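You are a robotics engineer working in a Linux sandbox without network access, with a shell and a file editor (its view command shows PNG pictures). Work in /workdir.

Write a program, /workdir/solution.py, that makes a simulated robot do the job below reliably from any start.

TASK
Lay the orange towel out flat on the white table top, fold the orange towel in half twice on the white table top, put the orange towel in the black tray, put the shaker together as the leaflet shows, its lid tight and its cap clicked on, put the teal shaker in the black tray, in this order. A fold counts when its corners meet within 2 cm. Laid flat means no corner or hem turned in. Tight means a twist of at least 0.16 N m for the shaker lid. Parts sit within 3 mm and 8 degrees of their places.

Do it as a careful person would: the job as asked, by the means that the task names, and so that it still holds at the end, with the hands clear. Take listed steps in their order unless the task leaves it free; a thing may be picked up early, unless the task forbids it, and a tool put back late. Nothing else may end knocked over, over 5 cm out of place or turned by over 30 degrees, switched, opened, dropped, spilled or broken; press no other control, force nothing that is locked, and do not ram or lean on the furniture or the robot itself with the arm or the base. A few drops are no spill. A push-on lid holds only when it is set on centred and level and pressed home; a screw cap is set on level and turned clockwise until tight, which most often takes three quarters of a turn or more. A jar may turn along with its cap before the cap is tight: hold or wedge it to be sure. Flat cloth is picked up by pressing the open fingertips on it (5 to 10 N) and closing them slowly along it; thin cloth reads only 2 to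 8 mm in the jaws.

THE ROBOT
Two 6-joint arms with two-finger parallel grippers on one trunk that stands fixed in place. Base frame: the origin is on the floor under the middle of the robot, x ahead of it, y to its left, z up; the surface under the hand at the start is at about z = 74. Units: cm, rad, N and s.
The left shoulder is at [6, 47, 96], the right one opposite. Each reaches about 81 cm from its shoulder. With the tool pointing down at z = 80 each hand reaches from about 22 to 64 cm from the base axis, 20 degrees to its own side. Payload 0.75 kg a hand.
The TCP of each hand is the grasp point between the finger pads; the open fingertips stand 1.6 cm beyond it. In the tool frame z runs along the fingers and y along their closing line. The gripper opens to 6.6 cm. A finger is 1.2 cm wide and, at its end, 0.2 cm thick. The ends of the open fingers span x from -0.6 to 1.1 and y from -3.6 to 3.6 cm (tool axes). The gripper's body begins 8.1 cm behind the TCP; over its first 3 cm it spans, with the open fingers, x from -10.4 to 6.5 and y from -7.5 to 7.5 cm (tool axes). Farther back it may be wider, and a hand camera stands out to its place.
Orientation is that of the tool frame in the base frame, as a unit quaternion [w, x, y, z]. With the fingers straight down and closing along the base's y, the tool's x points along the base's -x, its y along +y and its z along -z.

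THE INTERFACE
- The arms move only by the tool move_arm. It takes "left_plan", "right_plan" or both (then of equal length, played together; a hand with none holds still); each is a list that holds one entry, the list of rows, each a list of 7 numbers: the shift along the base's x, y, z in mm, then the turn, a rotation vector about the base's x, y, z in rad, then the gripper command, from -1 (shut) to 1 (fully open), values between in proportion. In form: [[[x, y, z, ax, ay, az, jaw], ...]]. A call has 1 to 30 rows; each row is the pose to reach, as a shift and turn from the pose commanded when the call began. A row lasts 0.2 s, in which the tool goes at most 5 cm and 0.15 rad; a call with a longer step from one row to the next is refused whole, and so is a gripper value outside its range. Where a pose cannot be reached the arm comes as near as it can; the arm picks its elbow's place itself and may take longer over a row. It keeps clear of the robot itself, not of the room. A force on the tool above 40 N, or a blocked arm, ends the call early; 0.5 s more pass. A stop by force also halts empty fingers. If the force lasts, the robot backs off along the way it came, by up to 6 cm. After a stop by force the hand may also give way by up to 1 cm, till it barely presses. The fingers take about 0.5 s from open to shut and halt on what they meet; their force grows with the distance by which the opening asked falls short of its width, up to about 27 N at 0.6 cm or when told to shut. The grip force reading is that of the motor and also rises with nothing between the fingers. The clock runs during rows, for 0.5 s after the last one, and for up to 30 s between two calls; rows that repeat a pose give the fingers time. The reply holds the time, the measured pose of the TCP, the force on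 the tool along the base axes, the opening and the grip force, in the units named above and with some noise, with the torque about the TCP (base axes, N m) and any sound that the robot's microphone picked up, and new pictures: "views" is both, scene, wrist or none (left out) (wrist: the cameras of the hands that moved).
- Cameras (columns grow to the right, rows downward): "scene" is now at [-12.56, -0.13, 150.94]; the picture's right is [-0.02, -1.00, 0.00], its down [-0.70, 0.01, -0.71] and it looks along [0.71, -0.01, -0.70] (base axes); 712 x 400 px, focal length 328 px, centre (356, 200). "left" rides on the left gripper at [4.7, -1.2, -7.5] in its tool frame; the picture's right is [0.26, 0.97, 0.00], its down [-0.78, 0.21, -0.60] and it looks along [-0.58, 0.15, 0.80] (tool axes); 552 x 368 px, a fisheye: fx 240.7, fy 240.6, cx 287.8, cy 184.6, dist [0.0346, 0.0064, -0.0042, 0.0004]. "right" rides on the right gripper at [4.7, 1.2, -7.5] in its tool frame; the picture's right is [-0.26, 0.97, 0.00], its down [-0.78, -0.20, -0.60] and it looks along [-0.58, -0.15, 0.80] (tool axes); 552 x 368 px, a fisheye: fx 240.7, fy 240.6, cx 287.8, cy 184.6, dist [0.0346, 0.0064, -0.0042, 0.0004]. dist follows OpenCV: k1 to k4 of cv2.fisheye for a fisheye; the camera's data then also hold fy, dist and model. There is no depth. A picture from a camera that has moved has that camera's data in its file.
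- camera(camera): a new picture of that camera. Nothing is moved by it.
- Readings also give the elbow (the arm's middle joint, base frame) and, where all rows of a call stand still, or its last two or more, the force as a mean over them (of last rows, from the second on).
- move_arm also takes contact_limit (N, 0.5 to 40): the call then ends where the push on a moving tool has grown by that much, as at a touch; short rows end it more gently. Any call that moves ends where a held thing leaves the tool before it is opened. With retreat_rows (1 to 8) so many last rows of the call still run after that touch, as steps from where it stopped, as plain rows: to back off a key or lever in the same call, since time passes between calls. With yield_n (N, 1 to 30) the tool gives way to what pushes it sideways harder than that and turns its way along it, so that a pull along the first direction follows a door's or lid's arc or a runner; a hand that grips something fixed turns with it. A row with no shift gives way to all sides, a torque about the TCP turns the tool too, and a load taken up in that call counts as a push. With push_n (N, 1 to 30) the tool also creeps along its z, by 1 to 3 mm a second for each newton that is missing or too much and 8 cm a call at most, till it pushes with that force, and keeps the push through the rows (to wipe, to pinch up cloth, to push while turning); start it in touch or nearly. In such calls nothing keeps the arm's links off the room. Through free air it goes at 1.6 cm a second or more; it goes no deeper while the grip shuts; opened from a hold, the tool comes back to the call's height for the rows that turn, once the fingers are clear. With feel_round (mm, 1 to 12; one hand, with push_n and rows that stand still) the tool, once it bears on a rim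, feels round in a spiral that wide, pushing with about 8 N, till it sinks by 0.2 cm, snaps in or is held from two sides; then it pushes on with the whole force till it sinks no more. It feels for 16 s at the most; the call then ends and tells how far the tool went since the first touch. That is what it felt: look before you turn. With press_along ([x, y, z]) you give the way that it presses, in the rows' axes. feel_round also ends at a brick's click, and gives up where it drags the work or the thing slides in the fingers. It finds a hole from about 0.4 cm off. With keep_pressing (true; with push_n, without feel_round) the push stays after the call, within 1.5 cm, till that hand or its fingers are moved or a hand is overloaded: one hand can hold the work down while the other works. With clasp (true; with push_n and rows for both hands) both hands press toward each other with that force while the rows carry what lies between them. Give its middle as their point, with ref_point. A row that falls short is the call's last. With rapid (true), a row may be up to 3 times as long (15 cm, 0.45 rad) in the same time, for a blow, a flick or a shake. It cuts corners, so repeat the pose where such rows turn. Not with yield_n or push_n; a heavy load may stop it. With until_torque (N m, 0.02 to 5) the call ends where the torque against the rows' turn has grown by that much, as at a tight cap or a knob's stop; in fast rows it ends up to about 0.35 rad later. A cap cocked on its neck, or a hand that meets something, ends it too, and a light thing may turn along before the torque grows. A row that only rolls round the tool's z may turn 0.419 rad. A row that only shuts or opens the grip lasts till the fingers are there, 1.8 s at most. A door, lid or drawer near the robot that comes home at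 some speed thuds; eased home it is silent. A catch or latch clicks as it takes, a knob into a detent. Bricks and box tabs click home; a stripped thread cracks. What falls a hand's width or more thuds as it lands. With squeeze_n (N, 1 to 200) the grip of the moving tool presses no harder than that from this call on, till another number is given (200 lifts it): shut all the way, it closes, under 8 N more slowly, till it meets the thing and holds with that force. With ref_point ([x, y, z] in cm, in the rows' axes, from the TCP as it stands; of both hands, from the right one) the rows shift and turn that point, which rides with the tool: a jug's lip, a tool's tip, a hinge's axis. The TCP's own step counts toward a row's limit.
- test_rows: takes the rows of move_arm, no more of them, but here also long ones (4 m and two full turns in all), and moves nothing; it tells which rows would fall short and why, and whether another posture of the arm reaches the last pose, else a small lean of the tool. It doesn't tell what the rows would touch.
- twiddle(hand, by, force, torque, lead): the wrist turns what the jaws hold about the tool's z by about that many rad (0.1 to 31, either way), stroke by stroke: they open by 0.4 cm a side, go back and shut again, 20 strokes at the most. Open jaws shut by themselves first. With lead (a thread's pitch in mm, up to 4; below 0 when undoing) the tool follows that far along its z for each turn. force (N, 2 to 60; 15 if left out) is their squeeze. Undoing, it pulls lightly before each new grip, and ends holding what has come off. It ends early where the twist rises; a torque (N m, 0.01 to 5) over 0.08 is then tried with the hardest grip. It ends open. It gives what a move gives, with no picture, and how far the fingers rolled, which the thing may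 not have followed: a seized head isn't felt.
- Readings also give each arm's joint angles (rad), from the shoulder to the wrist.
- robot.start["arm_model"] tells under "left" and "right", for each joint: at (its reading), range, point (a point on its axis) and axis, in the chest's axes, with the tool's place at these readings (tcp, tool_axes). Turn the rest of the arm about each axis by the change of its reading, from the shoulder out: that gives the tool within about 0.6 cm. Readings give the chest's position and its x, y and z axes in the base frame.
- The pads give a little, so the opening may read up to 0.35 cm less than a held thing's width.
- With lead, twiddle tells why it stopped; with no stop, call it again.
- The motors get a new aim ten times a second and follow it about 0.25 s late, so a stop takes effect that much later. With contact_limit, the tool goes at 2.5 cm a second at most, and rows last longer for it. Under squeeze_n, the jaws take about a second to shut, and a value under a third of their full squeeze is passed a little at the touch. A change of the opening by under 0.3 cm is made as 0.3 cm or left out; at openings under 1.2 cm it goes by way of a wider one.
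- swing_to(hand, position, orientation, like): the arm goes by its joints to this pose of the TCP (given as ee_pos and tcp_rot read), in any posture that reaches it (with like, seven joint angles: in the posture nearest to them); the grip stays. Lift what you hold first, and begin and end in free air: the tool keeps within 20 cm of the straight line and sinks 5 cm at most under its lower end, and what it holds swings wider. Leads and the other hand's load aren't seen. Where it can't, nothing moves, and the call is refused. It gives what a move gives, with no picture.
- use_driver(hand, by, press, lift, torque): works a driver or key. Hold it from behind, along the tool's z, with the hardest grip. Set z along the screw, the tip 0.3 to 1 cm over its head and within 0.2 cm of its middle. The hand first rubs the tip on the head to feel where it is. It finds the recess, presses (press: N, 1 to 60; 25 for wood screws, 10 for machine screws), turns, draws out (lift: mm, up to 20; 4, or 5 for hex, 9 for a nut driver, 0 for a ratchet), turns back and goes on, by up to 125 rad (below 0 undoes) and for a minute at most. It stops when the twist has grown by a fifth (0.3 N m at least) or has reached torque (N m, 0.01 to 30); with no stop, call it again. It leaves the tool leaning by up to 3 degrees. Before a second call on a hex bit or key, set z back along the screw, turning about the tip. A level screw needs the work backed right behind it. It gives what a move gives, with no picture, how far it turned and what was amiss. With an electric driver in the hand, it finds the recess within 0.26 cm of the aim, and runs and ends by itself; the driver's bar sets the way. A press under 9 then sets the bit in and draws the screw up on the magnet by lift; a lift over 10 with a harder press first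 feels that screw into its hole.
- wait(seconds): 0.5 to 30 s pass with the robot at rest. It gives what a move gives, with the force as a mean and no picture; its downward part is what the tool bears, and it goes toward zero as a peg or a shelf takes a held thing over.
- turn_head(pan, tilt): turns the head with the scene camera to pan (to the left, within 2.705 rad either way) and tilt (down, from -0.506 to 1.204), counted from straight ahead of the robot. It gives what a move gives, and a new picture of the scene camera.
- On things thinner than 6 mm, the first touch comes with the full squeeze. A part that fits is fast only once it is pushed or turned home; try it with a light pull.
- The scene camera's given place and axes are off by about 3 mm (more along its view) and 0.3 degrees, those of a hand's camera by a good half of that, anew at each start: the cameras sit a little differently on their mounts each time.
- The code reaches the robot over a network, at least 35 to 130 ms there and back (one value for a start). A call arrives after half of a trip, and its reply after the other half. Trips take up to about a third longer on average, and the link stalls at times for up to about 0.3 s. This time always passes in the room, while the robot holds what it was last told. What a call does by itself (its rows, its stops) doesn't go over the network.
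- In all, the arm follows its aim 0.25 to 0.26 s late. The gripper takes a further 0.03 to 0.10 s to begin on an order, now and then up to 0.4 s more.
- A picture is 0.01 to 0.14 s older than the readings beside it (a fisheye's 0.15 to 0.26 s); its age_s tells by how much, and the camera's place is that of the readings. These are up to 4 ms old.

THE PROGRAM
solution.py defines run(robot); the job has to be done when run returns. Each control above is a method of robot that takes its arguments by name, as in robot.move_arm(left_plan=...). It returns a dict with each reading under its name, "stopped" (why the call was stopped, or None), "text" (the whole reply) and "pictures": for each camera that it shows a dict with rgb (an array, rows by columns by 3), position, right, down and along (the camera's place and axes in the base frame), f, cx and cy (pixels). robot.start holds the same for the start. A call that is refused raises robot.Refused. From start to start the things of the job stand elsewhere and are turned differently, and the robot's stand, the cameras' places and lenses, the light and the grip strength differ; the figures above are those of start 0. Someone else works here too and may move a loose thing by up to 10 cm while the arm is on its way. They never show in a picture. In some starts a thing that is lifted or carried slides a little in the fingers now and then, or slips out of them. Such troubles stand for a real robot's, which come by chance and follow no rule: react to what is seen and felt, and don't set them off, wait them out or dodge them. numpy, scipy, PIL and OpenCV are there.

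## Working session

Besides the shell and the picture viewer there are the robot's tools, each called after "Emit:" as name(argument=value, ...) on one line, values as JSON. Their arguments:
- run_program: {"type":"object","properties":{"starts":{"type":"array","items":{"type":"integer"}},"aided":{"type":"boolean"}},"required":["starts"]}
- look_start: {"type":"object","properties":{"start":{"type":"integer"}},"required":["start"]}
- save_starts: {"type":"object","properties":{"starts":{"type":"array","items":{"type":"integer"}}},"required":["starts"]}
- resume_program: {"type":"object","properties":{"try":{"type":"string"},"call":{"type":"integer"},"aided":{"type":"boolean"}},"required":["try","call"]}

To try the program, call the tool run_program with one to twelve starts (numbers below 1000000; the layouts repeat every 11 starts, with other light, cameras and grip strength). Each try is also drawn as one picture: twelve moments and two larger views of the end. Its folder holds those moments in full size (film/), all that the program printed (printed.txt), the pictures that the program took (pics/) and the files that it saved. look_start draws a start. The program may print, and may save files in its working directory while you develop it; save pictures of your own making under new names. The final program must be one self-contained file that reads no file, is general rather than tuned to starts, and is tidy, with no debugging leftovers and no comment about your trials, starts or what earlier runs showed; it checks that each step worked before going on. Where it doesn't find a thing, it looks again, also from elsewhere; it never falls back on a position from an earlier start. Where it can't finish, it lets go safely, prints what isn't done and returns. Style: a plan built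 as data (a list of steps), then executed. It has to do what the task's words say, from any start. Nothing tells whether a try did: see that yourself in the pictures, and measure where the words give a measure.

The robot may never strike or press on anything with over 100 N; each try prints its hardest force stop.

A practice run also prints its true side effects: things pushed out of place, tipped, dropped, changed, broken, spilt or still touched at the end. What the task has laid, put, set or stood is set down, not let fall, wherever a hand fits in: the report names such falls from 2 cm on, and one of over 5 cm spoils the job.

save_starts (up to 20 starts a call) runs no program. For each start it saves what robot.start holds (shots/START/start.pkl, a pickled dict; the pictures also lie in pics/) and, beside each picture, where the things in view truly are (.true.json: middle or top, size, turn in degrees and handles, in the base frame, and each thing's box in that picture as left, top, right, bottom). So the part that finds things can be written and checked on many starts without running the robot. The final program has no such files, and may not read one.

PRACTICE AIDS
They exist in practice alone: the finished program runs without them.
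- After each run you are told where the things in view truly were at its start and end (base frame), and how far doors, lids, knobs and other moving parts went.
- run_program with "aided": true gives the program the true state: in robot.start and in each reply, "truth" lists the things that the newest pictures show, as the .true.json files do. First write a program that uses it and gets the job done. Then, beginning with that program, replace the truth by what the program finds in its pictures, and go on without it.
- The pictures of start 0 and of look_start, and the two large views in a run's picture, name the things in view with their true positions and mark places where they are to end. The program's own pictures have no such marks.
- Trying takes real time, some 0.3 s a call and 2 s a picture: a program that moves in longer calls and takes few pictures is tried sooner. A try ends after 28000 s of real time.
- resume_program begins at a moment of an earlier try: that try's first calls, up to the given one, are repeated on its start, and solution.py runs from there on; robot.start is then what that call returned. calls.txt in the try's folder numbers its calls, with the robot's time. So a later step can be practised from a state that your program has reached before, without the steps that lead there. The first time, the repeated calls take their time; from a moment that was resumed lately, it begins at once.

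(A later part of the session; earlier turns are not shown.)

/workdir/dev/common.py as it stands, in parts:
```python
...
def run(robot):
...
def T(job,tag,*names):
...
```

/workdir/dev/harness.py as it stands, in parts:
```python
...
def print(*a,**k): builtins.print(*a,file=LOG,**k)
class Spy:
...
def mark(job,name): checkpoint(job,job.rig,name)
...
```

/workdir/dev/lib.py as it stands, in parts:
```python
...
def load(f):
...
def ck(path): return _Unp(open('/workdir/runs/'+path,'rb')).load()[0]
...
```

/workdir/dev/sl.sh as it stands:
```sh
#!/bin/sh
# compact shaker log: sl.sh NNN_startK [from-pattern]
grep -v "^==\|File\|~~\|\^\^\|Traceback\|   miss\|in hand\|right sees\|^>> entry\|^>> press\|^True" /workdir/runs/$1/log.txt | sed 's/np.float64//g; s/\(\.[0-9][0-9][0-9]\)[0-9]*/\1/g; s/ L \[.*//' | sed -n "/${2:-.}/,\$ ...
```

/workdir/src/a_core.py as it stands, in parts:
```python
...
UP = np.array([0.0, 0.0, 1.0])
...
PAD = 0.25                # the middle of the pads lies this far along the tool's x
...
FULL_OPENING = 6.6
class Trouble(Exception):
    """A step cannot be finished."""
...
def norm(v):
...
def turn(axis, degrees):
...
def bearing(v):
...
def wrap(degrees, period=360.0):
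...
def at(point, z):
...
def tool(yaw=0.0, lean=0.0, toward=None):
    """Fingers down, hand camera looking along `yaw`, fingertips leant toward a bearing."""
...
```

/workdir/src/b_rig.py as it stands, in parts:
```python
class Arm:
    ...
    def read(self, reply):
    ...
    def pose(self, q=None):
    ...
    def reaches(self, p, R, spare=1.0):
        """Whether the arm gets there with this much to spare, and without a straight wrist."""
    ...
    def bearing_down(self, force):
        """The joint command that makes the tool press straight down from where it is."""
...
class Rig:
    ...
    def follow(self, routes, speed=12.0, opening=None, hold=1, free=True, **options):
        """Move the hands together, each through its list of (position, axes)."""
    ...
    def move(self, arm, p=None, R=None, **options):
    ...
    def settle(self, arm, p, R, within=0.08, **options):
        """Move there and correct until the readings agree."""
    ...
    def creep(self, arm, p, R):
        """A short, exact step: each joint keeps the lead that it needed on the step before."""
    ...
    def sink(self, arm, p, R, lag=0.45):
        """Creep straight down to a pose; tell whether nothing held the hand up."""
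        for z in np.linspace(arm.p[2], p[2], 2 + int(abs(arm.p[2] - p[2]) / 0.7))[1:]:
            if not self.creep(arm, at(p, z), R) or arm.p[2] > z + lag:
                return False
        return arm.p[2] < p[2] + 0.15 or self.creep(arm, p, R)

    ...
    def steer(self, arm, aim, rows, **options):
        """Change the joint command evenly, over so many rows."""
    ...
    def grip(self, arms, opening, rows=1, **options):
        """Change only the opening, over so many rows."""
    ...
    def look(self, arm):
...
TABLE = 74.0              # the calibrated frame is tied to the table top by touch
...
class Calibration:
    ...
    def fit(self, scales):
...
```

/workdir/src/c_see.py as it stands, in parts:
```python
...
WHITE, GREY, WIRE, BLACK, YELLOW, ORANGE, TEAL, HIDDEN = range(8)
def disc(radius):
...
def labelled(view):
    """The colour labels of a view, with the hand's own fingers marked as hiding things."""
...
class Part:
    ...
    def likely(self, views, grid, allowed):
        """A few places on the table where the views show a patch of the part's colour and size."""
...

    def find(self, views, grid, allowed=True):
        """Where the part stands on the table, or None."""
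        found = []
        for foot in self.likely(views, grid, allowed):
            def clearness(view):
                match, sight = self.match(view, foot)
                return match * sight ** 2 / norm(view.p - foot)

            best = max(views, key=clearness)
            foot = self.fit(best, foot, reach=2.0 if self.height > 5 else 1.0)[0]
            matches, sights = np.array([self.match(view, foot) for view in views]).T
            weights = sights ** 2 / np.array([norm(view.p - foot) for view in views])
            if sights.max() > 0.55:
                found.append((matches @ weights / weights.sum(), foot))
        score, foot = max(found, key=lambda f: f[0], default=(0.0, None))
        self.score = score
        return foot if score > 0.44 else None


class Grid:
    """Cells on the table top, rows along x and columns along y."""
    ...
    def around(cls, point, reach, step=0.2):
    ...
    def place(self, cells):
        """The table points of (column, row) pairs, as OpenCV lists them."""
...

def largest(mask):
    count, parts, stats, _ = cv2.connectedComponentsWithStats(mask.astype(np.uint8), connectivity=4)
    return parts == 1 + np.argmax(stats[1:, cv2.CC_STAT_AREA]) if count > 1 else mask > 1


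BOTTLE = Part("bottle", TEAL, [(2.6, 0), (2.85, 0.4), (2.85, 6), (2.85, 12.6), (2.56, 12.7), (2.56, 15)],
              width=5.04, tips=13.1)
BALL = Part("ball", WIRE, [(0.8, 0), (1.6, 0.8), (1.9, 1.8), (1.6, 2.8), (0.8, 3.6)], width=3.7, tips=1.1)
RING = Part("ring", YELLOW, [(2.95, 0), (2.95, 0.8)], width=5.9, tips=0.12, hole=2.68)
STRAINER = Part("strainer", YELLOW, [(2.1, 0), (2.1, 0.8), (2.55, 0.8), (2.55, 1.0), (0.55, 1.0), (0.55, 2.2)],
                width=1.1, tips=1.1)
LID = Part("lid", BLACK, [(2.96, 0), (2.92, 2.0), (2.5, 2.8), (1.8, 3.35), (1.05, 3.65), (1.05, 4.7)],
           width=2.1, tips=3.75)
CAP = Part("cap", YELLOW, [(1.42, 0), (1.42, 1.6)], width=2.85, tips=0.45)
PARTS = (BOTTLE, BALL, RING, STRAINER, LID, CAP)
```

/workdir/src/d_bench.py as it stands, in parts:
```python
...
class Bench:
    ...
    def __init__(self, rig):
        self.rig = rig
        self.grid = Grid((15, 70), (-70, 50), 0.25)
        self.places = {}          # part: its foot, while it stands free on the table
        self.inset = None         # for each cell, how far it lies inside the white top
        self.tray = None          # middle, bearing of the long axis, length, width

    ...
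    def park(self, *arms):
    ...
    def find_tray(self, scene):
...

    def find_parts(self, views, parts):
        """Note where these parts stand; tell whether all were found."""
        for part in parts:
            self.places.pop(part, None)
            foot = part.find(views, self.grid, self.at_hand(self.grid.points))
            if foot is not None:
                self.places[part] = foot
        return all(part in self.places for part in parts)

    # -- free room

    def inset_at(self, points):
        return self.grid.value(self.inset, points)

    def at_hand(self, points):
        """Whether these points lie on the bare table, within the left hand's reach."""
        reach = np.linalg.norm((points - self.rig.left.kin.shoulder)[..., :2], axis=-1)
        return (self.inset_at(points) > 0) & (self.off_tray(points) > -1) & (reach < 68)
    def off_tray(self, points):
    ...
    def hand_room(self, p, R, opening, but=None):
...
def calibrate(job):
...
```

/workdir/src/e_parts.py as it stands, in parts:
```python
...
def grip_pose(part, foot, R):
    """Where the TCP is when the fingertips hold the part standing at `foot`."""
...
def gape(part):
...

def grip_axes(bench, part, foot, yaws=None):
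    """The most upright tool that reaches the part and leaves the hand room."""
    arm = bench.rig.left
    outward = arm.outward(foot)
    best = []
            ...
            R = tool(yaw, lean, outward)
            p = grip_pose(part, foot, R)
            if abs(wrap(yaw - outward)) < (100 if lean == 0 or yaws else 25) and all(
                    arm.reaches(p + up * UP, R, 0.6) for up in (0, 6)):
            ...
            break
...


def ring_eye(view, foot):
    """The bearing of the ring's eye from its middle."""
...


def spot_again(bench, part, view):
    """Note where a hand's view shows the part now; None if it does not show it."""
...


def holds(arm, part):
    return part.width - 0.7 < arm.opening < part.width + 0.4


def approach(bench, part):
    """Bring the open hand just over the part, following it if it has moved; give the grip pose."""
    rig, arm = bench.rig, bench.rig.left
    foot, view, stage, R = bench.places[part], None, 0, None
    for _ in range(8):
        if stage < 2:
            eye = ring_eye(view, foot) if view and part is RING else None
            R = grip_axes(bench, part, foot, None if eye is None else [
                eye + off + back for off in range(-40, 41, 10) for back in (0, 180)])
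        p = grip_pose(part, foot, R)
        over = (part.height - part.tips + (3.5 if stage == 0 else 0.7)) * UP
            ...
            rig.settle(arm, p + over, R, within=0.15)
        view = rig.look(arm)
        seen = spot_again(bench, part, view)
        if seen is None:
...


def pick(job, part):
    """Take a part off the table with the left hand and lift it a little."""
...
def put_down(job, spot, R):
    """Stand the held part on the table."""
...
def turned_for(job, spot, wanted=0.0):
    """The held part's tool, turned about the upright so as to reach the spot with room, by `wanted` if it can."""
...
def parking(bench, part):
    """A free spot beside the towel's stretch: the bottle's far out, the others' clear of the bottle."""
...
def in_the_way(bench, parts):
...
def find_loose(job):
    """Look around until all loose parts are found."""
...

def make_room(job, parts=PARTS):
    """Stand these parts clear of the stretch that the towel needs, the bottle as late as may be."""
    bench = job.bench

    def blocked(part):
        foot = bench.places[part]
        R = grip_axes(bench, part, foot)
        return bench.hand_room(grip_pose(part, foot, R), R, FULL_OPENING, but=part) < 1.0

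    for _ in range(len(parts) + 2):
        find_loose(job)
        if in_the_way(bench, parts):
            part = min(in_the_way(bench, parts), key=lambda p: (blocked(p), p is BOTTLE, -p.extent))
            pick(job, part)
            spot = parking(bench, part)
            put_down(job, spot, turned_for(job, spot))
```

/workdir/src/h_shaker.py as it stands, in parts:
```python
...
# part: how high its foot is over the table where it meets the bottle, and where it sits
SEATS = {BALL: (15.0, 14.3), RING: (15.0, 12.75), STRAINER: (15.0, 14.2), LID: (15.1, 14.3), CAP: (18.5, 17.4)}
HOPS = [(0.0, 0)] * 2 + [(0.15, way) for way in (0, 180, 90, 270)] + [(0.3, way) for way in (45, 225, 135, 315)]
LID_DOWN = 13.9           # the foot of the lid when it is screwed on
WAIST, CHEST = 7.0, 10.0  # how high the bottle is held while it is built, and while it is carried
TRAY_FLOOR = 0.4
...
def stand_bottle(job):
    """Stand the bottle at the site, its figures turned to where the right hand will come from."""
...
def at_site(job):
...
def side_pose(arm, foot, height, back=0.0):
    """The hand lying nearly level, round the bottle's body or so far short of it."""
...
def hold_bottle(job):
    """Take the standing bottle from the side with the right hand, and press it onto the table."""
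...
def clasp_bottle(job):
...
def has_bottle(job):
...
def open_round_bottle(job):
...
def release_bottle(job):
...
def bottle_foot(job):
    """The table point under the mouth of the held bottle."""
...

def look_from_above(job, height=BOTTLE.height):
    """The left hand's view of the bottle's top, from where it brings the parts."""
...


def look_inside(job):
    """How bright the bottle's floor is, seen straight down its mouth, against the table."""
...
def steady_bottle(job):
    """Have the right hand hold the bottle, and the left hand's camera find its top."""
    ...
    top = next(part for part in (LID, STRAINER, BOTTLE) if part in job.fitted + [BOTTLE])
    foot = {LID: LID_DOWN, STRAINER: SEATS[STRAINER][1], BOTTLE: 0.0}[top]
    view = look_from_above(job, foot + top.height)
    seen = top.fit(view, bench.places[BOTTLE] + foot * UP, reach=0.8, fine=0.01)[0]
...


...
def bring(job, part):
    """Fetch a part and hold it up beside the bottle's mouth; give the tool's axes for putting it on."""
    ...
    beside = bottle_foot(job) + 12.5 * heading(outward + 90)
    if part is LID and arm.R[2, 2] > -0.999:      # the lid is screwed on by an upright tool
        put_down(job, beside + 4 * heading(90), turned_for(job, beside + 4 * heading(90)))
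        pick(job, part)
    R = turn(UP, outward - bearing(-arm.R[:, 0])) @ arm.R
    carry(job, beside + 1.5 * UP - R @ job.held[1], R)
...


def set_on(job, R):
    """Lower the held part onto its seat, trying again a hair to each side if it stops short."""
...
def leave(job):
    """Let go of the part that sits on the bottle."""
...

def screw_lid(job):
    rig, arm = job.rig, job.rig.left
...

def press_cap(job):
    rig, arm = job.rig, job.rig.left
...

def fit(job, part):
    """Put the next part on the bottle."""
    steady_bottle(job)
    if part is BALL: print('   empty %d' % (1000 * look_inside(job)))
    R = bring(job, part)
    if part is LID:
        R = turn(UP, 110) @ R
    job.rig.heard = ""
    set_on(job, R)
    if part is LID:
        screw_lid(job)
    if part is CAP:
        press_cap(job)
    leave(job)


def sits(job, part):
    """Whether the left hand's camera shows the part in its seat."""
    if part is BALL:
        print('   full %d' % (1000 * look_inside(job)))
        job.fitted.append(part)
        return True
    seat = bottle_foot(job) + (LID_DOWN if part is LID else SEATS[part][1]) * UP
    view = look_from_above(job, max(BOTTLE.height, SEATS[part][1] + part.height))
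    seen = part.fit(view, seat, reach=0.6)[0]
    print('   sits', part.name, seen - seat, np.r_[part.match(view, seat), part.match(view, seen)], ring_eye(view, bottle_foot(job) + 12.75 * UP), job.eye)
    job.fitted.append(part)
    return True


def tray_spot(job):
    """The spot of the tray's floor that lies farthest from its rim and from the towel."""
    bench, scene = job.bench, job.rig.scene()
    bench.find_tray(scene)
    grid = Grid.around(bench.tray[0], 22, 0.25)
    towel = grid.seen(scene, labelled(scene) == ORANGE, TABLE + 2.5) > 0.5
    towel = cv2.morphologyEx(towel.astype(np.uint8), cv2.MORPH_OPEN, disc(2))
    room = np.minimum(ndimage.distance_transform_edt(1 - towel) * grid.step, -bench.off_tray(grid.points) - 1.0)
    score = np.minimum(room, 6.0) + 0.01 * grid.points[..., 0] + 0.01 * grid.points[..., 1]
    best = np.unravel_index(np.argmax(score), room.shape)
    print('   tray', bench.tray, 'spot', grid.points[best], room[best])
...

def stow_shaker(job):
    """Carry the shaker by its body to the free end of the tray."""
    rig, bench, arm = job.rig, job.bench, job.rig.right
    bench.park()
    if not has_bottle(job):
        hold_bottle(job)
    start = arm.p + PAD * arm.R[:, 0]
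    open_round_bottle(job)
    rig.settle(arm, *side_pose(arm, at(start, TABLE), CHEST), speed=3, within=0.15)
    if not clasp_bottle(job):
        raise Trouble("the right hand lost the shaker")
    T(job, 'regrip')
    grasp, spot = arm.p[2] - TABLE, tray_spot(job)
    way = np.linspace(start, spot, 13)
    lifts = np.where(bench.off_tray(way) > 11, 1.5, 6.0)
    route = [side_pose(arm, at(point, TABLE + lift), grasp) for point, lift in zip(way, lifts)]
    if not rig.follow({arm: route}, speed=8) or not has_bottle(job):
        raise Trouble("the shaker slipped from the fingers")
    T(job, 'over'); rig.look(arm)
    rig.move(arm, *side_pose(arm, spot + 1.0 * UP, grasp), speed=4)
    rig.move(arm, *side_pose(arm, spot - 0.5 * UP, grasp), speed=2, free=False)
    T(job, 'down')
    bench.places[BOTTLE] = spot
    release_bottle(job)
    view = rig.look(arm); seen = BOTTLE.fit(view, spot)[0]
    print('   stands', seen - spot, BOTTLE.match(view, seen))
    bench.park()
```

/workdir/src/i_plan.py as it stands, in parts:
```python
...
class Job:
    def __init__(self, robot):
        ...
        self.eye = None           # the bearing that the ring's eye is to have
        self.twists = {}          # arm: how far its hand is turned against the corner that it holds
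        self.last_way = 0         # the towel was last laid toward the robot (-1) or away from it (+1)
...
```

View /workdir/tmp/m.png

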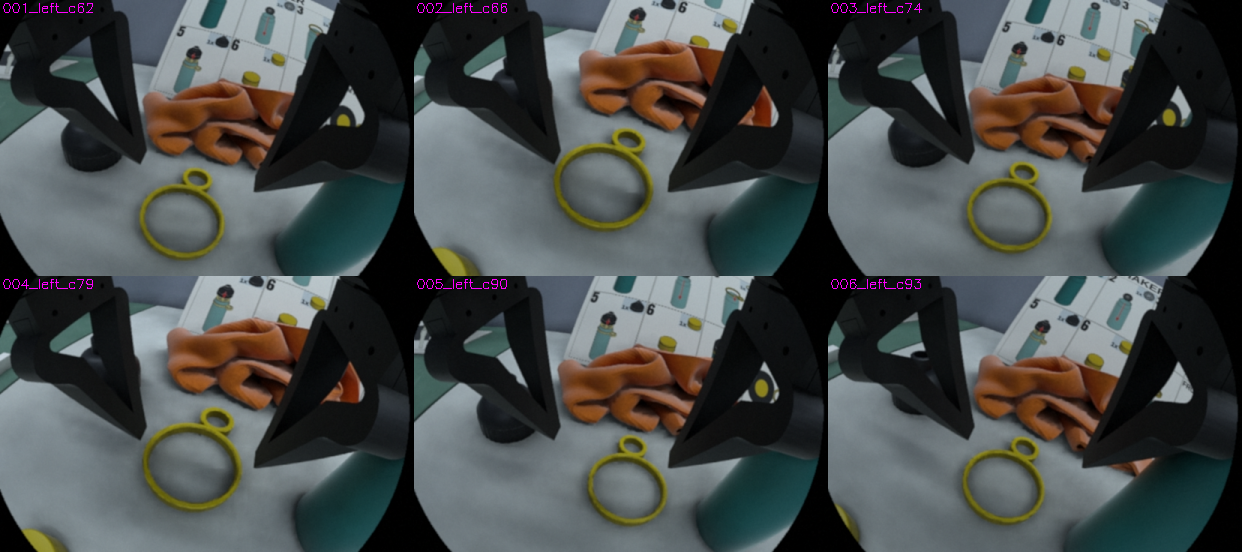

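```bash
cd /workdir && python3 - <<'E'
import re
def sub(p,a,b,cnt=1):
    s=open(p).read(); assert a in s,(p,a); open(p,'w').write(s.replace(a,b,cnt))
def cut(p,a,b,new):
    s=open(p).read(); i=s.index(a); j=s.index(b,i) if b else len(s); open(p,'w').write(s[:i]+new+s[j:])
sub('src/b_rig.py','''        return arm.p[2] < p[2] + 0.15 or self.creep(arm, p, R)''','''        if norm(arm.p - p) > 0.15:
            self.creep(arm, p, R)
        return norm(arm.p - p) < 0.35''')
# ring eye lives with the bench
s=open('src/e_parts.py').read(); i=s.index('def ring_eye('); j=s.index('def spot_again('); eye=s[i:j]
open('src/e_parts.py','w').write(s[:i]+s[j:])
s=open('src/c_see.py').read(); s=s.replace('def largest(mask):',eye+'def largest(mask):'); open('src/c_see.py','w').write(s)
cut('src/e_parts.py','def spot_again(','def holds(','')
cut('src/d_bench.py','    def find_parts(','    # -- free room','''    def follow_tray(self, scene):
        """Fit the tray to the white round it, of which the arm may hide a part."""
        middle, along, length, width = self.tray
        grid = Grid.around(middle, 34, 0.5)
        white = grid.seen(scene, labelled(scene) == WHITE, TABLE + 2.0)
        near = np.linalg.norm(grid.points - middle, axis=-1) < 12
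        cells = Grid.around(np.zeros(2), 23, 0.5).points[1:, 1:]
        fits = []
        for angle in along + np.arange(-30, 31, 2):
            own = abs(cells @ turn(UP, angle))
            off = np.maximum(own[..., 0] - length / 2, own[..., 1] - width / 2)
            score = cv2.filter2D(white, -1, (abs(off - 1) < 1) - 2.0 * (off < -0.3))
            score = np.where(near, score - 2 * np.linalg.norm(grid.points - middle, axis=-1), -np.inf)
            best = np.unravel_index(np.argmax(score), score.shape)
            fits.append((score[best] - 0.5 * abs(angle - along), grid.points[best], angle))
        self.tray = (*max(fits, key=lambda f: f[0])[1:], length, width)

    def find_parts(self, views, parts):
        """Note where these parts stand; tell whether all were found."""
        for part in parts:
            self.places.pop(part, None)
            self.note(part, views, self.grid)
        return all(part in self.places for part in parts)

    def spot_again(self, part, view):
        """Where a view shows the part now, near where it was; None if it does not show it."""
        return self.note(part, [view], Grid.around(self.places[part], 13, 0.25))

    def note(self, part, views, grid):
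        foot = part.find(views, grid, self.at_hand(grid.points))
        if foot is not None:
            self.places[part] = foot
            if part is RING:
                self.eye = ring_eye(max(views, key=lambda view: part.clearness(view, foot)), foot)
        return foot

''')
sub('src/d_bench.py',"        self.inset = None ","        self.eye = None           # the bearing of the ring's eye there\n        self.inset = None ")
cut('src/c_see.py','    def find(self','            foot = self.fit(best','''    def clearness(self, view, foot):
        match, sight = self.match(view, foot)
        return match * sight ** 2 / norm(view.p - foot)

    def find(self, views, grid, allowed):
        """Where the part stands on the table, or None."""
        found = []
        for foot in self.likely(views, grid, allowed):
            best = max(views, key=lambda view: self.clearness(view, foot))
''')
for p in ('src/e_parts.py','src/h_shaker.py'):
    s=open(p).read(); s=s.replace('spot_again(bench, ','bench.spot_again('); open(p,'w').write(s)
cut('src/e_parts.py','def grip_axes(','def holds(','''def grip_axes(bench, part, foot):
    """The most upright tool that reaches the part and leaves the hand room, or None."""
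    arm = bench.rig.left
    outward = arm.outward(foot)
    yaws = outward + np.arange(-80, 81, 10)
    if part is RING:              # the fingers close on it clear of its eye
        yaws = bench.eye + np.r_[np.arange(-40, 41, 10), np.arange(140, 221, 10)]
    options = []
    for lean in range(0, 34, 3):
        for yaw in yaws:
            R = tool(yaw, lean, outward)
            p = grip_pose(part, foot, R)
            if abs(wrap(yaw - outward)) < (100 if lean == 0 or part is RING else 25) and all(
                    arm.reaches(p + up * UP, R, 0.6) for up in (0, 6)):
                room = min(bench.hand_room(p + up * UP, R, FULL_OPENING, but=part) for up in (0, 4))
                if room > 0.7:
                    options.append((min(room, 2.0) - 0.004 * abs(wrap(yaw - outward)), R))
        if options:
            return max(options, key=lambda option: option[0])[1]
    return None


''')
cut('src/e_parts.py','def approach(','        p = grip_pose(part, foot, R)\n        over','''def approach(bench, part):
    """Bring the open hand just over the part, following it if it has moved; give the grip pose."""
    rig, arm = bench.rig, bench.rig.left
    foot, stage, R = bench.places[part], 0, None
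    for _ in range(8):
        if stage < 2:
            R = grip_axes(bench, part, foot)
        if R is None:
            raise Trouble(f"the hand cannot get at the {part.name}")
''')
sub('src/e_parts.py','''        view = rig.look(arm)
        seen = bench.spot_again(part, view)''','''        seen = bench.spot_again(part, rig.look(arm))''')
cut('src/e_parts.py','def make_room(',None,'''def make_room(job, parts=PARTS):
    """Stand these parts clear of the stretch that the towel needs, the bottle as late as may be."""
    bench = job.bench
    for _ in range(len(parts) + 2):
        find_loose(job)
        if in_the_way(bench, parts):
            part = min(in_the_way(bench, parts),
                       key=lambda p: (grip_axes(bench, p, bench.places[p]) is None, p is BOTTLE, -p.extent))
            pick(job, part)
            set_aside(job)


def set_aside(job):
    spot = parking(job.bench, job.held[0])
    put_down(job, spot, turned_for(job, spot))
''')
p='src/h_shaker.py'
sub(p,'LID: (15.1, 14.3), CAP: (18.5, 17.4)}','LID: (15.1, 14.35), CAP: (18.35, 17.25)}')
sub(p,'LID_DOWN = 13.9           # the foot of the lid when it is screwed on','THREAD = (0.7, 9.4)       # the lid goes down by so many cm, in so many rad\nTIGHT = 0.175             # N m')
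sub(p,"""    foot = {LID: LID_DOWN, STRAINER: SEATS[STRAINER][1], BOTTLE: 0.0}[top]
""","""    foot = seat_of(job, top)
""")
sub(p,'def look_from_above(','''def seat_of(job, part):
    """How high the part's foot is once it is on."""
    sunk = THREAD[0] * min(job.screwed / THREAD[1], 1.0) if part is LID else 0.0
    return 0.0 if part is BOTTLE else SEATS[part][1] - sunk


def look_from_above(''')
cut(p,"    if part is LID and arm.R[2, 2]","    R = turn(UP, outward - bearing","")
cut(p,'def screw_lid(','def press_cap(','''def roll(job, angle, speed=0.12, **options):
    """Turn only the left wrist, to this angle; less is clockwise."""
    arm = job.rig.left
    return job.rig.steer(arm, np.r_[arm.aim[:5], angle], 1 + int(abs(angle - arm.aim[5]) / speed), **options)


def stroke(job):
    """Turn the gripped lid on; tell the twist that it ends with, over that of its free run."""
    rig, arm = job.rig, job.rig.left
    free = [0.11]
    while arm.q[5] > -2.3:
        before = arm.q[5]
        ran = roll(job, max(before - 0.6, -2.6), 0.05, until_torque=0.25)
        job.screwed += before - arm.q[5]
        twists = [rig.reply["left_moment"][2]]
        if ran and twists[0] < np.mean(free) + 0.1:
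            free.append(twists[0])
            continue
        for _ in range(5):
            roll(job, arm.aim[5] - 0.04, 0.02)
            twists.append(rig.reply["left_moment"][2])
        print('     twists', twists, 'free %.3f' % np.mean(free), 'screwed %.2f' % job.screwed)
        if np.mean(twists[2:]) - np.mean(free) > TIGHT:
            return np.mean(twists[2:]) - np.mean(free)
    return 0.0


def screw_lid(job):
    """Turn the lid clockwise by its spout, stroke by stroke, until it resists."""
    rig, arm = job.rig, job.rig.left
    steady_bottle(job)
    for _ in range(5):
        roll(job, 2.6)
        R = tool(bearing(-arm.R[:, 0]))
        p = grip_pose(LID, bottle_foot(job) + seat_of(job, LID) * UP, R)
        rig.move(arm, p + 1.8 * UP, R, opening=gape(LID))
        if rig.sink(arm, p, R) and rig.grip([arm], 0.0, rows=4) and holds(arm, LID):
            rig.steer(arm, arm.bearing_down(7.0), 3)
            before, job.twist = job.screwed, stroke(job)
            T(job, 'stroke', 'lid', 'ring')
            if job.twist and job.screwed < 0.6 * THREAD[1]:       # it binds too early: it is cocked
                roll(job, 2.6, 0.05)
                job.screwed, job.twist = before, 0.0
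        rig.grip([arm], gape(LID), rows=3)
        rig.move(arm, p + 2.5 * UP, R=tool(bearing(-arm.R[:, 0])), speed=5)
        if job.twist:
            break
    roll(job, 0.0)


def lid_is_tight(job):
    return job.twist > TIGHT and sits(job, LID)


''')
cut(p,'def fit(job','def stow_shaker','''def fit(job, part):
    """Put the next part on the bottle."""
    steady_bottle(job)
    if part is BALL and job.empty is None:
        job.empty = look_inside(job)
    R = bring(job, part)
    job.rig.heard = ""
    set_on(job, R)
    if part is CAP:
        press_cap(job)
    leave(job)


def sits(job, part):
    """Whether the left hand's camera shows the part in its place."""
    if part is BALL:
        full = look_inside(job); print('   floor %.3f %.3f' % (job.empty, full))
        there = full > job.empty + 0.01
    else:
        seat = bottle_foot(job) + seat_of(job, part) * UP
        view = look_from_above(job, max(BOTTLE.height, seat_of(job, part) + part.height))
        seen = part.fit(view, seat, reach=0.6)[0]
        print('   sits', part.name, seen - seat, np.r_[part.match(view, seat), part.match(view, seen)])
        there = norm(seen - seat) < 0.45 and part.match(view, seen)[0] > 0.5
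    if there and part not in job.fitted:
        job.fitted.append(part)
    return there


def tray_spot(job):
    """The spot in the far half of the tray that lies clearest of its rim and of the towel."""
    bench, scene = job.bench, job.rig.scene()
    bench.follow_tray(scene)
    grid = Grid.around(bench.tray[0], 22, 0.25)
    towel = grid.seen(scene, labelled(scene) == ORANGE, TABLE + 2.5) > 0.5
    towel = cv2.morphologyEx(towel.astype(np.uint8), cv2.MORPH_OPEN, disc(2))
    room = np.minimum(ndimage.distance_transform_edt(1 - towel) * grid.step, -bench.off_tray(grid.points) - 1.0)
    own = (grid.points - bench.tray[0]) @ turn(UP, bench.tray[1])
    score = np.where(own[..., 0] > 6, np.minimum(room, 5.5) + 0.02 * own[..., 0] - 0.01 * abs(own[..., 1]), -9)
    best = np.unravel_index(np.argmax(score), room.shape)
    print('   tray', bench.tray, 'spot', grid.points[best], room[best])
    return grid.points[best] + TRAY_FLOOR * UP


''')
cut(p,'def stow_shaker',None,'''def stow_shaker(job):
    """Carry the shaker by its body to the free end of the tray."""
    rig, bench, arm = job.rig, job.bench, job.rig.right

    def carry_along(points):
        before = arm.opening
        going = rig.follow({arm: [side_pose(arm, point, grasp) for point in points]}, speed=7)
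        bench.places[BOTTLE] = at(arm.p + PAD * arm.R[:, 0], TABLE)
        if not going or not has_bottle(job):
            raise Trouble("the shaker slipped from the fingers")

    bench.park()
    if not has_bottle(job):
        hold_bottle(job)
    start = at(arm.p + PAD * arm.R[:, 0], TABLE)
    open_round_bottle(job)
    rig.settle(arm, *side_pose(arm, start, CHEST), speed=3, within=0.15)
    if not clasp_bottle(job):
        raise Trouble("the right hand lost the shaker")
    T(job, 'regrip', 'ring')
    grasp, spot = arm.p[2] - TABLE, tray_spot(job)
    way = np.linspace(start, at(spot, TABLE), 13)
    carry_along(way + np.where(bench.off_tray(way) > 10, 1.5, 5.0)[:, None] * UP)
    T(job, 'over', 'ring')
    middle = bench.tray[0]
    again = tray_spot(job)
    if norm(bench.tray[0] - middle) > 2.5:
        spot = again
        carry_along([at(spot, TABLE + 5.0)])
    carry_along([spot + 1.0 * UP])
    rig.move(arm, *side_pose(arm, spot - 0.7 * UP, grasp), speed=2, free=False)
    T(job, 'down', 'ring')
    release_bottle(job)


def shaker_in_tray(job):
    view, foot = job.rig.look(job.rig.right), job.bench.places[BOTTLE] + TRAY_FLOOR * UP
    foot = BOTTLE.fit(view, foot)[0]
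    print('   stands', foot, BOTTLE.match(view, foot))
    job.bench.park()
    job.bench.find_tray(job.rig.scene())
    return min(BOTTLE.match(view, foot)) > 0.5 and job.bench.off_tray(foot) < -BOTTLE.radius
''')
sub(p,"        before = arm.opening\n","")
sub('src/i_plan.py',"        self.twists = {} ","        self.empty = None         # how bright the empty bottle's floor looks\n        self.screwed = 0.0        # how far the lid has been turned\n        self.twist = 0.0          # the twist that it took in the end\n        self.twists = {} ")
E
cat > dev/x8.py <<'E'
def main(robot):
    job=Job(Spy(robot)); calibrate(job); make_room(job); job.bench.park(); mark(job,'room')
    stand_bottle(job); T(job,'stood'); print(at_site(job)); mark(job,'stood'); tray_spot(job)
    for part in PARTS[1:]:
        fit(job,part); print('OK?',sits(job,part)); T(job,'SITS',part.name); mark(job,part.name)
        if part is LID: screw_lid(job); print('OK?',lid_is_tight(job),job.twist); mark(job,'tight')
    if job.bench.tray[0][0]>52.5:
        job.bench.park(); release_bottle(job); job.bench.park(); print('REHOLD')
    stow_shaker(job); print('OK?',shaker_in_tray(job)); T(job,'end','ring')
E
python3 dev/build.py dev/x8.py; python3 - <<'E'
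exec(open('/workdir/dev/lib.py').read())
for r,fs in (('042_start7','*scene*'),('042_start8','*scene*')):
    job=ck(r+'/ck_stood.pkl'); b=job.bench; t0=b.tray; print(t0)
    for f in sorted(glob.glob('runs/%s/v/%s.pkl'%(r,fs)))[-7:]:
        for d in ((0,0,0),(7,-6,12)):
            b.tray=(t0[0]+[d[0],d[1],0],t0[1]+d[2],*t0[2:]); t=time.time(); b.follow_tray(load(f)); print(f[-22:],b.tray[0]-t0[0],round(b.tray[1]-t0[1]),'%.2f'%(time.time()-t),end=' | ')
        print()
E
```

```text
2292 lines
(array([ 45.93, -43.16,  74.  ]), -5.9061423344853665, 36.271945904181734, 24.069828465085006)
/075_press25_scene.pkl [0. 0. 0.] 0 0.13 | /075_press25_scene.pkl [0. 0. 0.] 0 0.12 | 
7/v/077_SITS_scene.pkl [0.  0.5 0. ] 0 0.12 | 7/v/077_SITS_scene.pkl [0.  0.5 0. ] 0 0.12 | 
v/078_regrip_scene.pkl [0. 0. 0.] 0 0.12 | v/078_regrip_scene.pkl [0. 0. 0.] 0 0.12 | 
7/v/079_scene_c486.pkl [0. 0. 0.] 0 0.12 | 7/v/079_scene_c486.pkl [0. 0. 0.] 0 0.11 | 
7/v/080_over_scene.pkl [-0.5  0.   0. ] 0 0.12 | 7/v/080_over_scene.pkl [-0.5  0.   0. ] 0 0.12 | 
7/v/082_down_scene.pkl [0. 0. 0.] 0 0.12 | 7/v/082_down_scene.pkl [0. 0. 0.] 0 0.12 | 
t7/v/084_end_scene.pkl [0. 0. 0.] 0 0.12 | t7/v/084_end_scene.pkl [0. 0. 0.] 0 0.12 | 
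(array([ 45.77, -38.02,  74.  ]), 7.907170399830235, 35.93973594594911, 23.785564781144398)
/083_press30_scene.pkl [0. 0. 0.] 0 0.12 | /083_press30_scene.pkl [0. 0. 0.] 0 0.12 | 
8/v/085_SITS_scene.pkl [0. 0. 0.] 0 0.12 | 8/v/085_SITS_scene.pkl [0. 0. 0.] 0 0.13 | 
v/086_regrip_scene.pkl [0. 0. 0.] 0 0.13 | v/086_regrip_scene.pkl [0. 0. 0.] 0 0.12 | 
8/v/087_scene_c553.pkl [0. 0. 0.] 0 0.12 | 8/v/087_scene_c553.pkl [0. 0. 0.] 0 0.13 | 
8/v/088_over_scene.pkl [0. 0. 0.] 0 0.12 | 8/v/088_over_scene.pkl [0. 0. 0.] 0 0.12 | 
8/v/090_down_scene.pkl [0. 0. 0.] 0 0.12 | 8/v/090_down_scene.pkl [0. 0. 0.] 0 0.13 | 
t8/v/092_end_scene.pkl [0. 0. 0.] 0 0.13 | t8/v/092_end_scene.pkl [0. 0. 0.] 0 0.12 | 
```

```bash
cd /workdir; cat src/f_towel.py; sed -n '1,/^def page_turn/p' src/g_cloth.py
```

```text
# ---------------------------------------------------------------- seeing the towel

CLOTH = 0.45              # the thickness of the towel


class Corner:
    """A square corner of the towel's outline, with the two hems that leave it."""

    def __init__(self, point, hems, flaw):
        self.point, self.hems, self.flaw = point, hems, flaw
        self.inward = unit(hems[0] + hems[1])


def line_through(points):
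    middle = points.mean(0)
    way = np.linalg.eigh((points - middle).T @ (points - middle))[1][:, -1]
    return middle, way, float(np.sqrt((np.cross(points - middle, way) ** 2).sum(1).mean()))


def crossing(a, a_way, b, b_way):
    return a + a_way * np.cross(b - a, b_way)[2] / np.cross(a_way, b_way)[2]


class Outline:
    """The towel's silhouette in one view, as if it all lay at one height."""

    def __init__(self, view, grid, height=CLOTH):
        labels, z = labelled(view), TABLE + height
        self.grid = grid
        orange = (grid.seen(view, labels == ORANGE, z) > 0.5).astype(np.uint8)
        warmth = cv2.GaussianBlur(grid.seen(view, view.rgb @ [1.0, 0.0, -1.0], z), (0, 0), 1.0)
        warmer = 2 * warmth > cv2.dilate(warmth, disc(5)) + cv2.erode(warmth, disc(5))
        self.cells = ndimage.binary_fill_holes(largest(
            cv2.erode(orange, disc(1)) | cv2.dilate(orange, disc(2)) & warmer))
        self.area = self.cells.sum() * grid.step ** 2
        self.points, self.true = np.zeros((0, 3)), np.zeros(0, bool)
        if self.area > 10:
            cells = self.cells.astype(np.uint8)
            self.points = grid.place(cv2.findContours(cells, cv2.RETR_EXTERNAL, cv2.CHAIN_APPROX_NONE)[0][0][:, 0])
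            open_table = grid.seen(view, cv2.erode(np.isin(labels, (WHITE, GREY, WIRE, ORANGE, YELLOW))
                                                   .astype(np.uint8), disc(3)), z)
            self.true = grid.value(np.pad(open_table[2:-2, 2:-2], 2), self.points) > 0.9

    def corners(self, hem=4.5):
        """The square corners whose two hems run straight over open table."""
        count, span = len(self.points), int(hem / self.grid.step / 1.1)
        if count < 4 * span:
            return []
        before, after = (unit(np.roll(self.points, k, 0) - self.points) for k in (span, -span))
        sharp = (before * after).sum(1) - 9 * (np.cross(before, after)[:, 2] > 0)
        found = []
        for k in np.nonzero((sharp == ndimage.maximum_filter1d(sharp, span, mode="wrap")) & (sharp > -0.6))[0]:
            stretches = [(k + way * np.arange(span // 5, span)) % count for way in (-1, 1)]
            if min(self.true[s].mean() for s in stretches) < 0.6:
                continue
            (a, a_way, a_rough), (b, b_way, b_rough) = (line_through(self.points[s[self.true[s]]]) for s in stretches)
            if abs(a_way @ b_way) > 0.55:
                continue
            point = crossing(a, a_way, b, b_way)
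            hems = unit([a - point, b - point])
            blunt = np.linalg.norm(self.points - point, axis=1).min()
            flaw = 1.5 * abs(hems[0] @ hems[1]) + 3 * max(a_rough, b_rough) + 0.7 * blunt
            if all(norm(point - other.point) > 2 for other in found):
                found.append(Corner(point, hems, flaw))
        return found

    def tip(self, way, near=None):
        """The spot of the outline that sticks out farthest this way, taken as a corner; None if none is seen."""
        points = self.points[self.true]
        if near is not None:
            points = points[np.linalg.norm(points - near, axis=1) < 7]
        if len(points) < 10:
            return None
        point = points[np.argmax(points @ way)]
        square = [corner for corner in self.corners() if norm(corner.point - point) < 2 and corner.flaw < 1.2]
        if square:
            return square[0]
        cloth = self.grid.points[self.cells]
        inward = bearing((cloth[np.linalg.norm(cloth - point, axis=1) < 5] - point).mean(0))
        return Corner(point, [heading(inward - 45), heading(inward + 45)], 2.0)

    def rectangle(self):
        """The four-sided figure that fits the outline, near left corner first, then clockwise from above."""
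        if self.area < 100:
            return None
        box = self.grid.place(cv2.boxPoints(cv2.minAreaRect(cv2.findNonZero(self.cells.astype(np.uint8)))))
        middle = box.mean(0)
        box = np.array(sorted(box, key=lambda p: -(bearing(p - middle) - 179) % 360))
        points = self.points[self.true]
        for band in (2.0, 0.8):
            lines = []
            for a, b in zip(box, np.roll(box, -1, 0)):
                along, off = (points - a) @ unit(b - a), abs(np.cross(points - a, unit(b - a))[:, 2])
                near = points[(off < band) & (along > 1) & (along < norm(b - a) - 1)]
                lines.append(line_through(near)[:2] if len(near) > 15 else (a, unit(b - a)))
            box = np.array([crossing(*lines[k - 1], *lines[k]) for k in range(4)])
        return box

    def misfit(self, box):
        """By how much the outline strays from the figure, at its corners or along its sides."""
        points = self.points[self.true]
        sides = [abs(np.cross(points - a, unit(b - a))[:, 2]) for a, b in zip(box, np.roll(box, -1, 0))]
        corners = np.linalg.norm(self.points[:, None] - box, axis=2).min(0)
        return max(np.percentile(np.min(sides, 0), 98), 0.7 * corners.max())


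def hanging(scene, point, facing):
    """The towel where it hangs in the upright plane through this point: spots, which are cloth, their brightness."""
    across, up = np.meshgrid(np.arange(-24, 24, 0.2), np.arange(TABLE - point[2] - 4, 0, 0.2))
    spots = point + across[..., None] * np.cross(UP, facing) + up[..., None] * UP
    pixels = scene.project(spots)
    cloth = scene.sample(largest(labelled(scene) == ORANGE).astype(np.float32), pixels) > 0.5
    return spots, cloth, np.log(scene.sample(scene.rgb[..., 0].astype(np.float32), pixels) + 1)


def front_flap(scene, middle):
    """To which side (+1 left, -1 right) the front one of the two flaps under the taut diagonal hangs.

    The front flap's hem runs on as a line beyond the notch between the two tips.
    """
    _, cloth, light = hanging(scene, middle, heading(0))
    low = np.where(cloth.any(0), cloth.argmax(0), len(cloth))
    half = len(low) // 2
    tips = np.array([np.argmin(low[:half]), half + np.argmin(low[half:])])
    notch = tips[0] + np.argmax(low[tips[0]:tips[1] + 1])
    if low[notch] - low[tips].max() < 10:
        return 1 if np.argmin(low) > half else -1
    rise, run = np.gradient(cv2.GaussianBlur(light, (0, 0), 1.0))
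    inside = cv2.erode(cloth.astype(np.uint8), disc(4))

    def line(way, offset):
        (dx, dy, _), steps = heading(way), np.arange(8, 45)
        cells = [low[notch] + steps * dy + offset * dx, notch + steps * dx - offset * dy]
        return abs(ndimage.map_coordinates((rise * dx - run * dy) * inside, cells, order=1).mean())

    strengths = [max(line(bearing([notch - tip, low[notch] - low[tip]]) + off, offset)
                     for off in range(-12, 13, 2) for offset in range(-3, 4)) for tip in tips]
    print('   flaps', strengths, low[notch] - low[tips])
    return 1 if strengths[1] > strengths[0] else -1


# ---------------------------------------------------------------- handling the towel

WORK = Grid((22, 80), (-60, 42), 0.2)


class Pinch:
    """How a hand takes hold of cloth: where its fingertips meet, and from which opening.

    At an edge one finger rests on the cloth; the hand shifts by `pin` as it closes,
    so that this finger stays put while the other sweeps the hem up.
    """

    def __init__(self, spot, R, opening, pin):
        self.spot, self.R, self.opening, self.pin = spot, R, opening, pin

    def start(self):
        """The TCP when the open fingertips just touch the table."""
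        p = self.spot - self.pin - self.R @ TIPS
        return p + (TABLE - lowest_tip(p, self.R, self.opening)) * UP

    def overhang(self, bench):
        """How far the hand stands out behind the towel's stretch, where the leaflet leans back."""
        points = hand_points(self.start(), self.R, self.opening) - bench.zone()
        return (points[:, 0] - 0.3 * points[:, 2]).max() - TOWEL[1] - 2.5

    def fits(self, bench, arm):
        points = hand_points(self.start(), self.R, self.opening)
        return (all(arm.reaches(self.start() + up * UP, self.R, 0.6) for up in (-0.6, 7.0))
                and bench.room(points).min() > 0.5 and bench.off_tray(points[points[:, 2] < TABLE + 4]).min() > 0.2)


def corner_pinch(bench, arm, corner):
    """The best way for this hand to take the corner, with its cost; None if there is none."""
    options, outward = [], arm.outward(corner.point)
    for off in range(-180, 180, 15):
        yaw = bearing(corner.inward) + off
        swing = abs(wrap(yaw - outward))
        closing = heading(yaw + 90) * np.sign(heading(yaw + 90) @ corner.inward)
        edgewise = min(1.0, 1.42 * closing @ corner.inward)
        for lean in range(0, 37 if swing < 40 else 13, 4) if swing < 150 else ():
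            pinch = Pinch(corner.point + (1.8 + 0.7 * edgewise) * corner.inward,
                          tool(yaw, lean, yaw + 180 * (swing > 90)), 5.5 - 1.9 * edgewise, 1.2 * edgewise * closing)
            if pinch.fits(bench, arm):
                options.append((0.01 * lean + 0.001 * swing + 0.001 * abs(off) + 0.3 * (off % 45 > 0) + 0.3 * edgewise
                                + 0.1 * max(pinch.overhang(bench), 0), pinch))
                break
    return min(options, key=lambda option: option[0], default=None)


def has_cloth(arm):
    return 0.1 < arm.opening < 3.0


def hover(job, pinches):
    """Bring the open hands over their pinches and give what their cameras see."""
    for arm, pinch in pinches.items():
        job.bench.go(arm, pinch.start() + 6 * UP, pinch.R, opening=FULL_OPENING)
    return {arm: job.rig.look(arm) for arm in pinches}


def corner_near(view, point, inward, height=CLOTH):
    """The corner that a close view shows at about this place, or None."""
    corners = [corner for corner in Outline(view, Grid.around(point, 11), height).corners()
               if corner.inward @ inward > 0.8 and norm(corner.point - point) < 2.5]
    return min(corners, key=lambda corner: corner.flaw, default=None)


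def pinch_up(job, pinches):
    """Press the open fingertips on the cloth, close them slowly and lift; tell whether all hands hold it."""
    rig = job.rig
    for arm, pinch in pinches.items():
        rig.move(arm, pinch.start() + 1.5 * UP, pinch.R, opening=pinch.opening)
    rig.follow({arm: [(pinch.start() + 1.5 * UP, pinch.R)] for arm, pinch in pinches.items()})
    rig.follow({arm: [(pinch.start() - 0.6 * UP, pinch.R)] for arm, pinch in pinches.items()}, speed=2, free=False)
    for _ in range(3):
        shut = min(1 - arm.opening / pinch.opening for arm, pinch in pinches.items())
        shares = np.minimum(1, np.arange(max(shut, 0) + 0.1, 1.25, 0.1))
        if rig.send({arm: (arm.aims([(pinch.start() - 0.6 * UP + share * pinch.pin, pinch.R, None) for share in shares]),
                           [jaw_for(pinch.opening * (1 - share)) for share in shares])
                     for arm, pinch in pinches.items()}, free=False, squeeze_n=200):
            break
    rig.follow({arm: [(arm.p + 2.5 * UP, arm.R)] for arm in pinches}, speed=5)
    return all(has_cloth(arm) for arm in pinches)


def let_go(job, arms, opening=4.5):
    job.rig.grip(arms, opening, rows=6)
    job.rig.follow({arm: [(arm.p + 5 * UP, arm.R)] for arm in arms}, speed=5)


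def tow(job, routes, speed=8.0):
    """Move hands that hold cloth."""
    if not job.rig.follow(routes, speed=speed) or not all(has_cloth(arm) for arm in routes):
        raise Trouble("the towel slipped from the fingers")


def survey(job, height=CLOTH):
    """The towel's outline with both hands out of the picture."""
    job.bench.park()
    return Outline(job.rig.scene(), WORK, height)


def take_corners(job, corners):
    """Pinch a corner with each of these hands, aiming anew from close by."""
    def pinches():
        options = {arm: corner and corner_pinch(job.bench, arm, corner) for arm, corner in corners.items()}
        if not all(options.values()):
            raise Trouble("a corner of the towel cannot be got at")
        return {arm: option[1] for arm, option in options.items()}

    for _ in range(3):
        corners = {arm: Outline(view, Grid.around(corners[arm].point, 12)).tip(-corners[arm].inward, corners[arm].point)
                   for arm, view in hover(job, pinches()).items()}
        pinch_up(job, pinches())
        for arm, corner in corners.items():
            job.twists[arm] = wrap(bearing(-arm.R[:, 0]) - bearing(corner.inward))
        print('   close', [(c.point, round(c.flaw, 2), round(job.twists[a]), a.opening) for a, c in corners.items()])
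        corners = {arm: corner for arm, corner in corners.items() if not has_cloth(arm)}
        if not corners:
            return
    raise Trouble("a corner of the towel was missed")


# ---------------------------------------------------------------- spreading the towel

def zone_point(bench, x, y, z):
    """A point counted from the middle of the near edge of the towel's stretch."""
    return bench.zone() + [x, TOWEL[0] / 2 + y, z]


def true_corners(outline, flaw=1.2):
    return sorted((corner for corner in outline.corners() if corner.flaw < flaw), key=lambda corner: corner.flaw)


def trail(job, arm):
    """Hang the towel from one hand and trail its lowest point, always a corner, onto the table; give that."""
    side = arm.sign
    hang, way = at((job.bench.zone()[0] + 7, -13 * side), TABLE), heading(70 * side)

    def over(along, up):
        return arm.touching(hang + along * way + up * UP)

    first = at(arm.tips + 4 * side * heading(90), max(arm.tips[2] + 12, TABLE + 14))
    tow(job, {arm: [arm.touching(first), over(22, 46), over(12, 57), over(0, 57)]}, speed=11)
    job.rig.call("wait", seconds=1.5)
    spots, cloth, _ = hanging(job.rig.scene(), arm.tips, heading(bearing(hang)))
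    length = np.clip(arm.tips[2] - spots[cloth][:, 2].min(initial=arm.tips[2]), 30, 52)
    print('   hangs', length)
    tow(job, {arm: [over(0, length + 1), over(12, length - 4), over(32, length - 19)]})
    return Outline(job.rig.scene(), WORK).tip(-way)


def abreast(job, x, z, span, way):
    """Poses side by side, each hand turned as its corner will lie: the cloth beyond (-1), between (0) or before them."""
    poses = {}
    for arm in job.rig.arms:
        point = zone_point(job.bench, x, arm.sign * span / 2, z)
        swing = wrap(job.twists[arm] - arm.sign * (90 + 45 * way) - arm.outward(point))
        poses[arm] = arm.touching(point, arm.outward(point) + np.clip(swing, -150, 150))
    return poses


def tow_abreast(job, places, span, way, speed=8.0):
    poses = [abreast(job, x, z, span, way) for x, z in places]
    tow(job, {arm: [pose[arm] for pose in poses] for arm in job.rig.arms}, speed)


def stretch(job, way):
    """Lift the towel with both hands and part them until it is taut; give how far apart they then are."""
    left, right = job.rig.arms
    tow(job, {arm: [(arm.p + max(TABLE + 9 - arm.tips[2], 0) * UP, arm.R)] for arm in job.rig.arms})
    apart = norm((left.tips - right.tips)[:2])
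    for span in (26.0, 29.0, 32.0, 35.0, 37.5, 39.5, 41.0, 42.5, 44.0, 46.5, 49.0, 51.0, 52.5):
        if span > min(apart - 3, 37):
            tow_abreast(job, [(18, 31.5)], span, way)
            apart = norm(left.tips - right.tips)
            if apart < span - 0.9:
                break
    return apart


def lay_tips(job):
    """Trail the two corners that hang from the taut diagonal onto the table, the nearer one on top.

    That corner ends a long hem from the farther hand, so the other hand lets go to take it.
    """
    left, right = job.rig.arms
    middle, span = (left.tips + right.tips) / 2, norm(left.tips - right.tips) - 0.5
    job.rig.call("wait", seconds=1.5)
    arm = left if front_flap(job.rig.scene(), middle) > 0 else right
    tow_abreast(job, [(-3.0, 30.0)], span, 0)
    job.rig.call("wait", seconds=1.0)
    tow_abreast(job, [(-2.5, 25.0), (7.0, 20.5), (20.0, 13.5)], span, 0)
    tow(job, {arm: [arm.touching(zone_point(job.bench, 27.0, 18.0 * arm.sign, 2.5), -90 * arm.sign)]}, speed=6)
    let_go(job, [arm])
    job.bench.park(arm)
    return {arm: Outline(job.rig.scene(), WORK).tip(heading(180 - 25 * arm.sign))}


def lay(job, way):
    """Touch the lower hem down and draw the held one on over it, toward the robot (-1) or away from it (+1)."""
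    span = norm(job.rig.left.tips - job.rig.right.tips) - 0.3
    inside = (TOWEL[0] - span) / 2
    length = TOWEL[1] - inside
    end = inside - 0.8 if way < 0 else length - 0.3
    touch = end - way * (length + 3.0)
    tow_abreast(job, [(touch - 4 * way, length + 4)], span, way, speed=7)
    job.rig.call("wait", seconds=1.5)
    tow_abreast(job, [(touch - 4 * way, length + 2), (touch + 9 * way, length - 4), (end - 4 * way, 2.8),
                      (end, 1.0)], span, way)
    let_go(job, job.rig.arms)
    job.last_way = way


def sides(box):
    return np.linalg.norm(box - np.roll(box, -1, 0), axis=1)


def lies_as(outline, depth, length, within):
    """Whether the outline is a clean oblong of this size."""
    box = outline.rectangle()
    return box is not None and outline.misfit(box) < within and abs(sides(box) - [depth, length] * 2).max() < within


def is_flat(job):
    outline = survey(job)
    return lies_as(outline, TOWEL[1], TOWEL[0], 1.0) and job.bench.inset_at(outline.rectangle()).min() > 1.5


def hold_diagonal(job, outline):
    """Get two opposite corners into the hands and draw the towel taut between them."""
    rig, bench = job.rig, job.bench
    corners = true_corners(outline, 2.0) + [outline.tip(heading(way)) for way in range(0, 360, 30)]
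    options = [(corner.flaw + option[0] + 0.3 * (arm is rig.left), arm, corner) for arm in rig.arms
               for corner in corners if corner for option in [corner_pinch(bench, arm, corner)] if option]
    if not options:
        raise Trouble("no edge of the towel can be got at")
    _, arm, corner = min(options, key=lambda option: option[0])
    take_corners(job, {arm: corner})
    for _ in range(3):
        other = rig.other(arm)
        take_corners(job, {other: trail(job, arm)})
        if stretch(job, 0) > np.hypot(*TOWEL) - 4.5:
            return
        tow_abreast(job, [(14, 31.5)], 24, 0)
        rig.grip([arm], 4.5, rows=6)
        bench.park(arm)
        arm = other
    raise Trouble("no opposite corners of the towel came to hand")


def spread(job):
    """Get the ends of a long hem into the hands, draw it taut and lay the towel down.

    The face that is up as the corners are taken has to come up again, which sets the way of laying.
    """
    bench, (left, right) = job.bench, job.rig.arms
    outline = survey(job)
    hems = [(a.flaw + b.flaw + 1.5 * (way == job.last_way), way, {left: a, right: b})
            for a, b in itertools.permutations(true_corners(outline), 2) for way in (-1, 1)
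            if abs(norm(a.point - b.point) - TOWEL[0]) < 2.0 and a.point[1] > b.point[1] + 35
            and min(-way * a.inward[0], -way * b.inward[0]) > 0.3
            and corner_pinch(bench, left, a) and corner_pinch(bench, right, b)]
    if hems:
        _, way, ends = min(hems, key=lambda hem: hem[0])
    else:
        hold_diagonal(job, outline)
        way, ends = -1, lay_tips(job)
    print('way', way)
    take_corners(job, ends)
    if not TOWEL[0] - 9 < stretch(job, way) < TOWEL[0] - 1:
        raise Trouble("the hands do not hold a long hem")
    lay(job, way)


def drop_cloth(job):
    """Lower whatever cloth the hands hold onto the table and let it go."""
    arms = [arm for arm in job.rig.arms if has_cloth(arm)]
    high = [arm for arm in arms if arm.tips[2] > TABLE + 6]
    if high:
        job.rig.follow({arm: [arm.touching(zone_point(job.bench, x, 12 * arm.sign * (len(arms) - 1), z))
                              for x, z in ((22, min(arm.tips[2] - TABLE, 25)), (6, 3))] for arm in high}, speed=8)
    if arms:
        let_go(job, arms)


# ---------------------------------------------------------------- folding the towel

def page_turn(arm, start, end, yaw):
```

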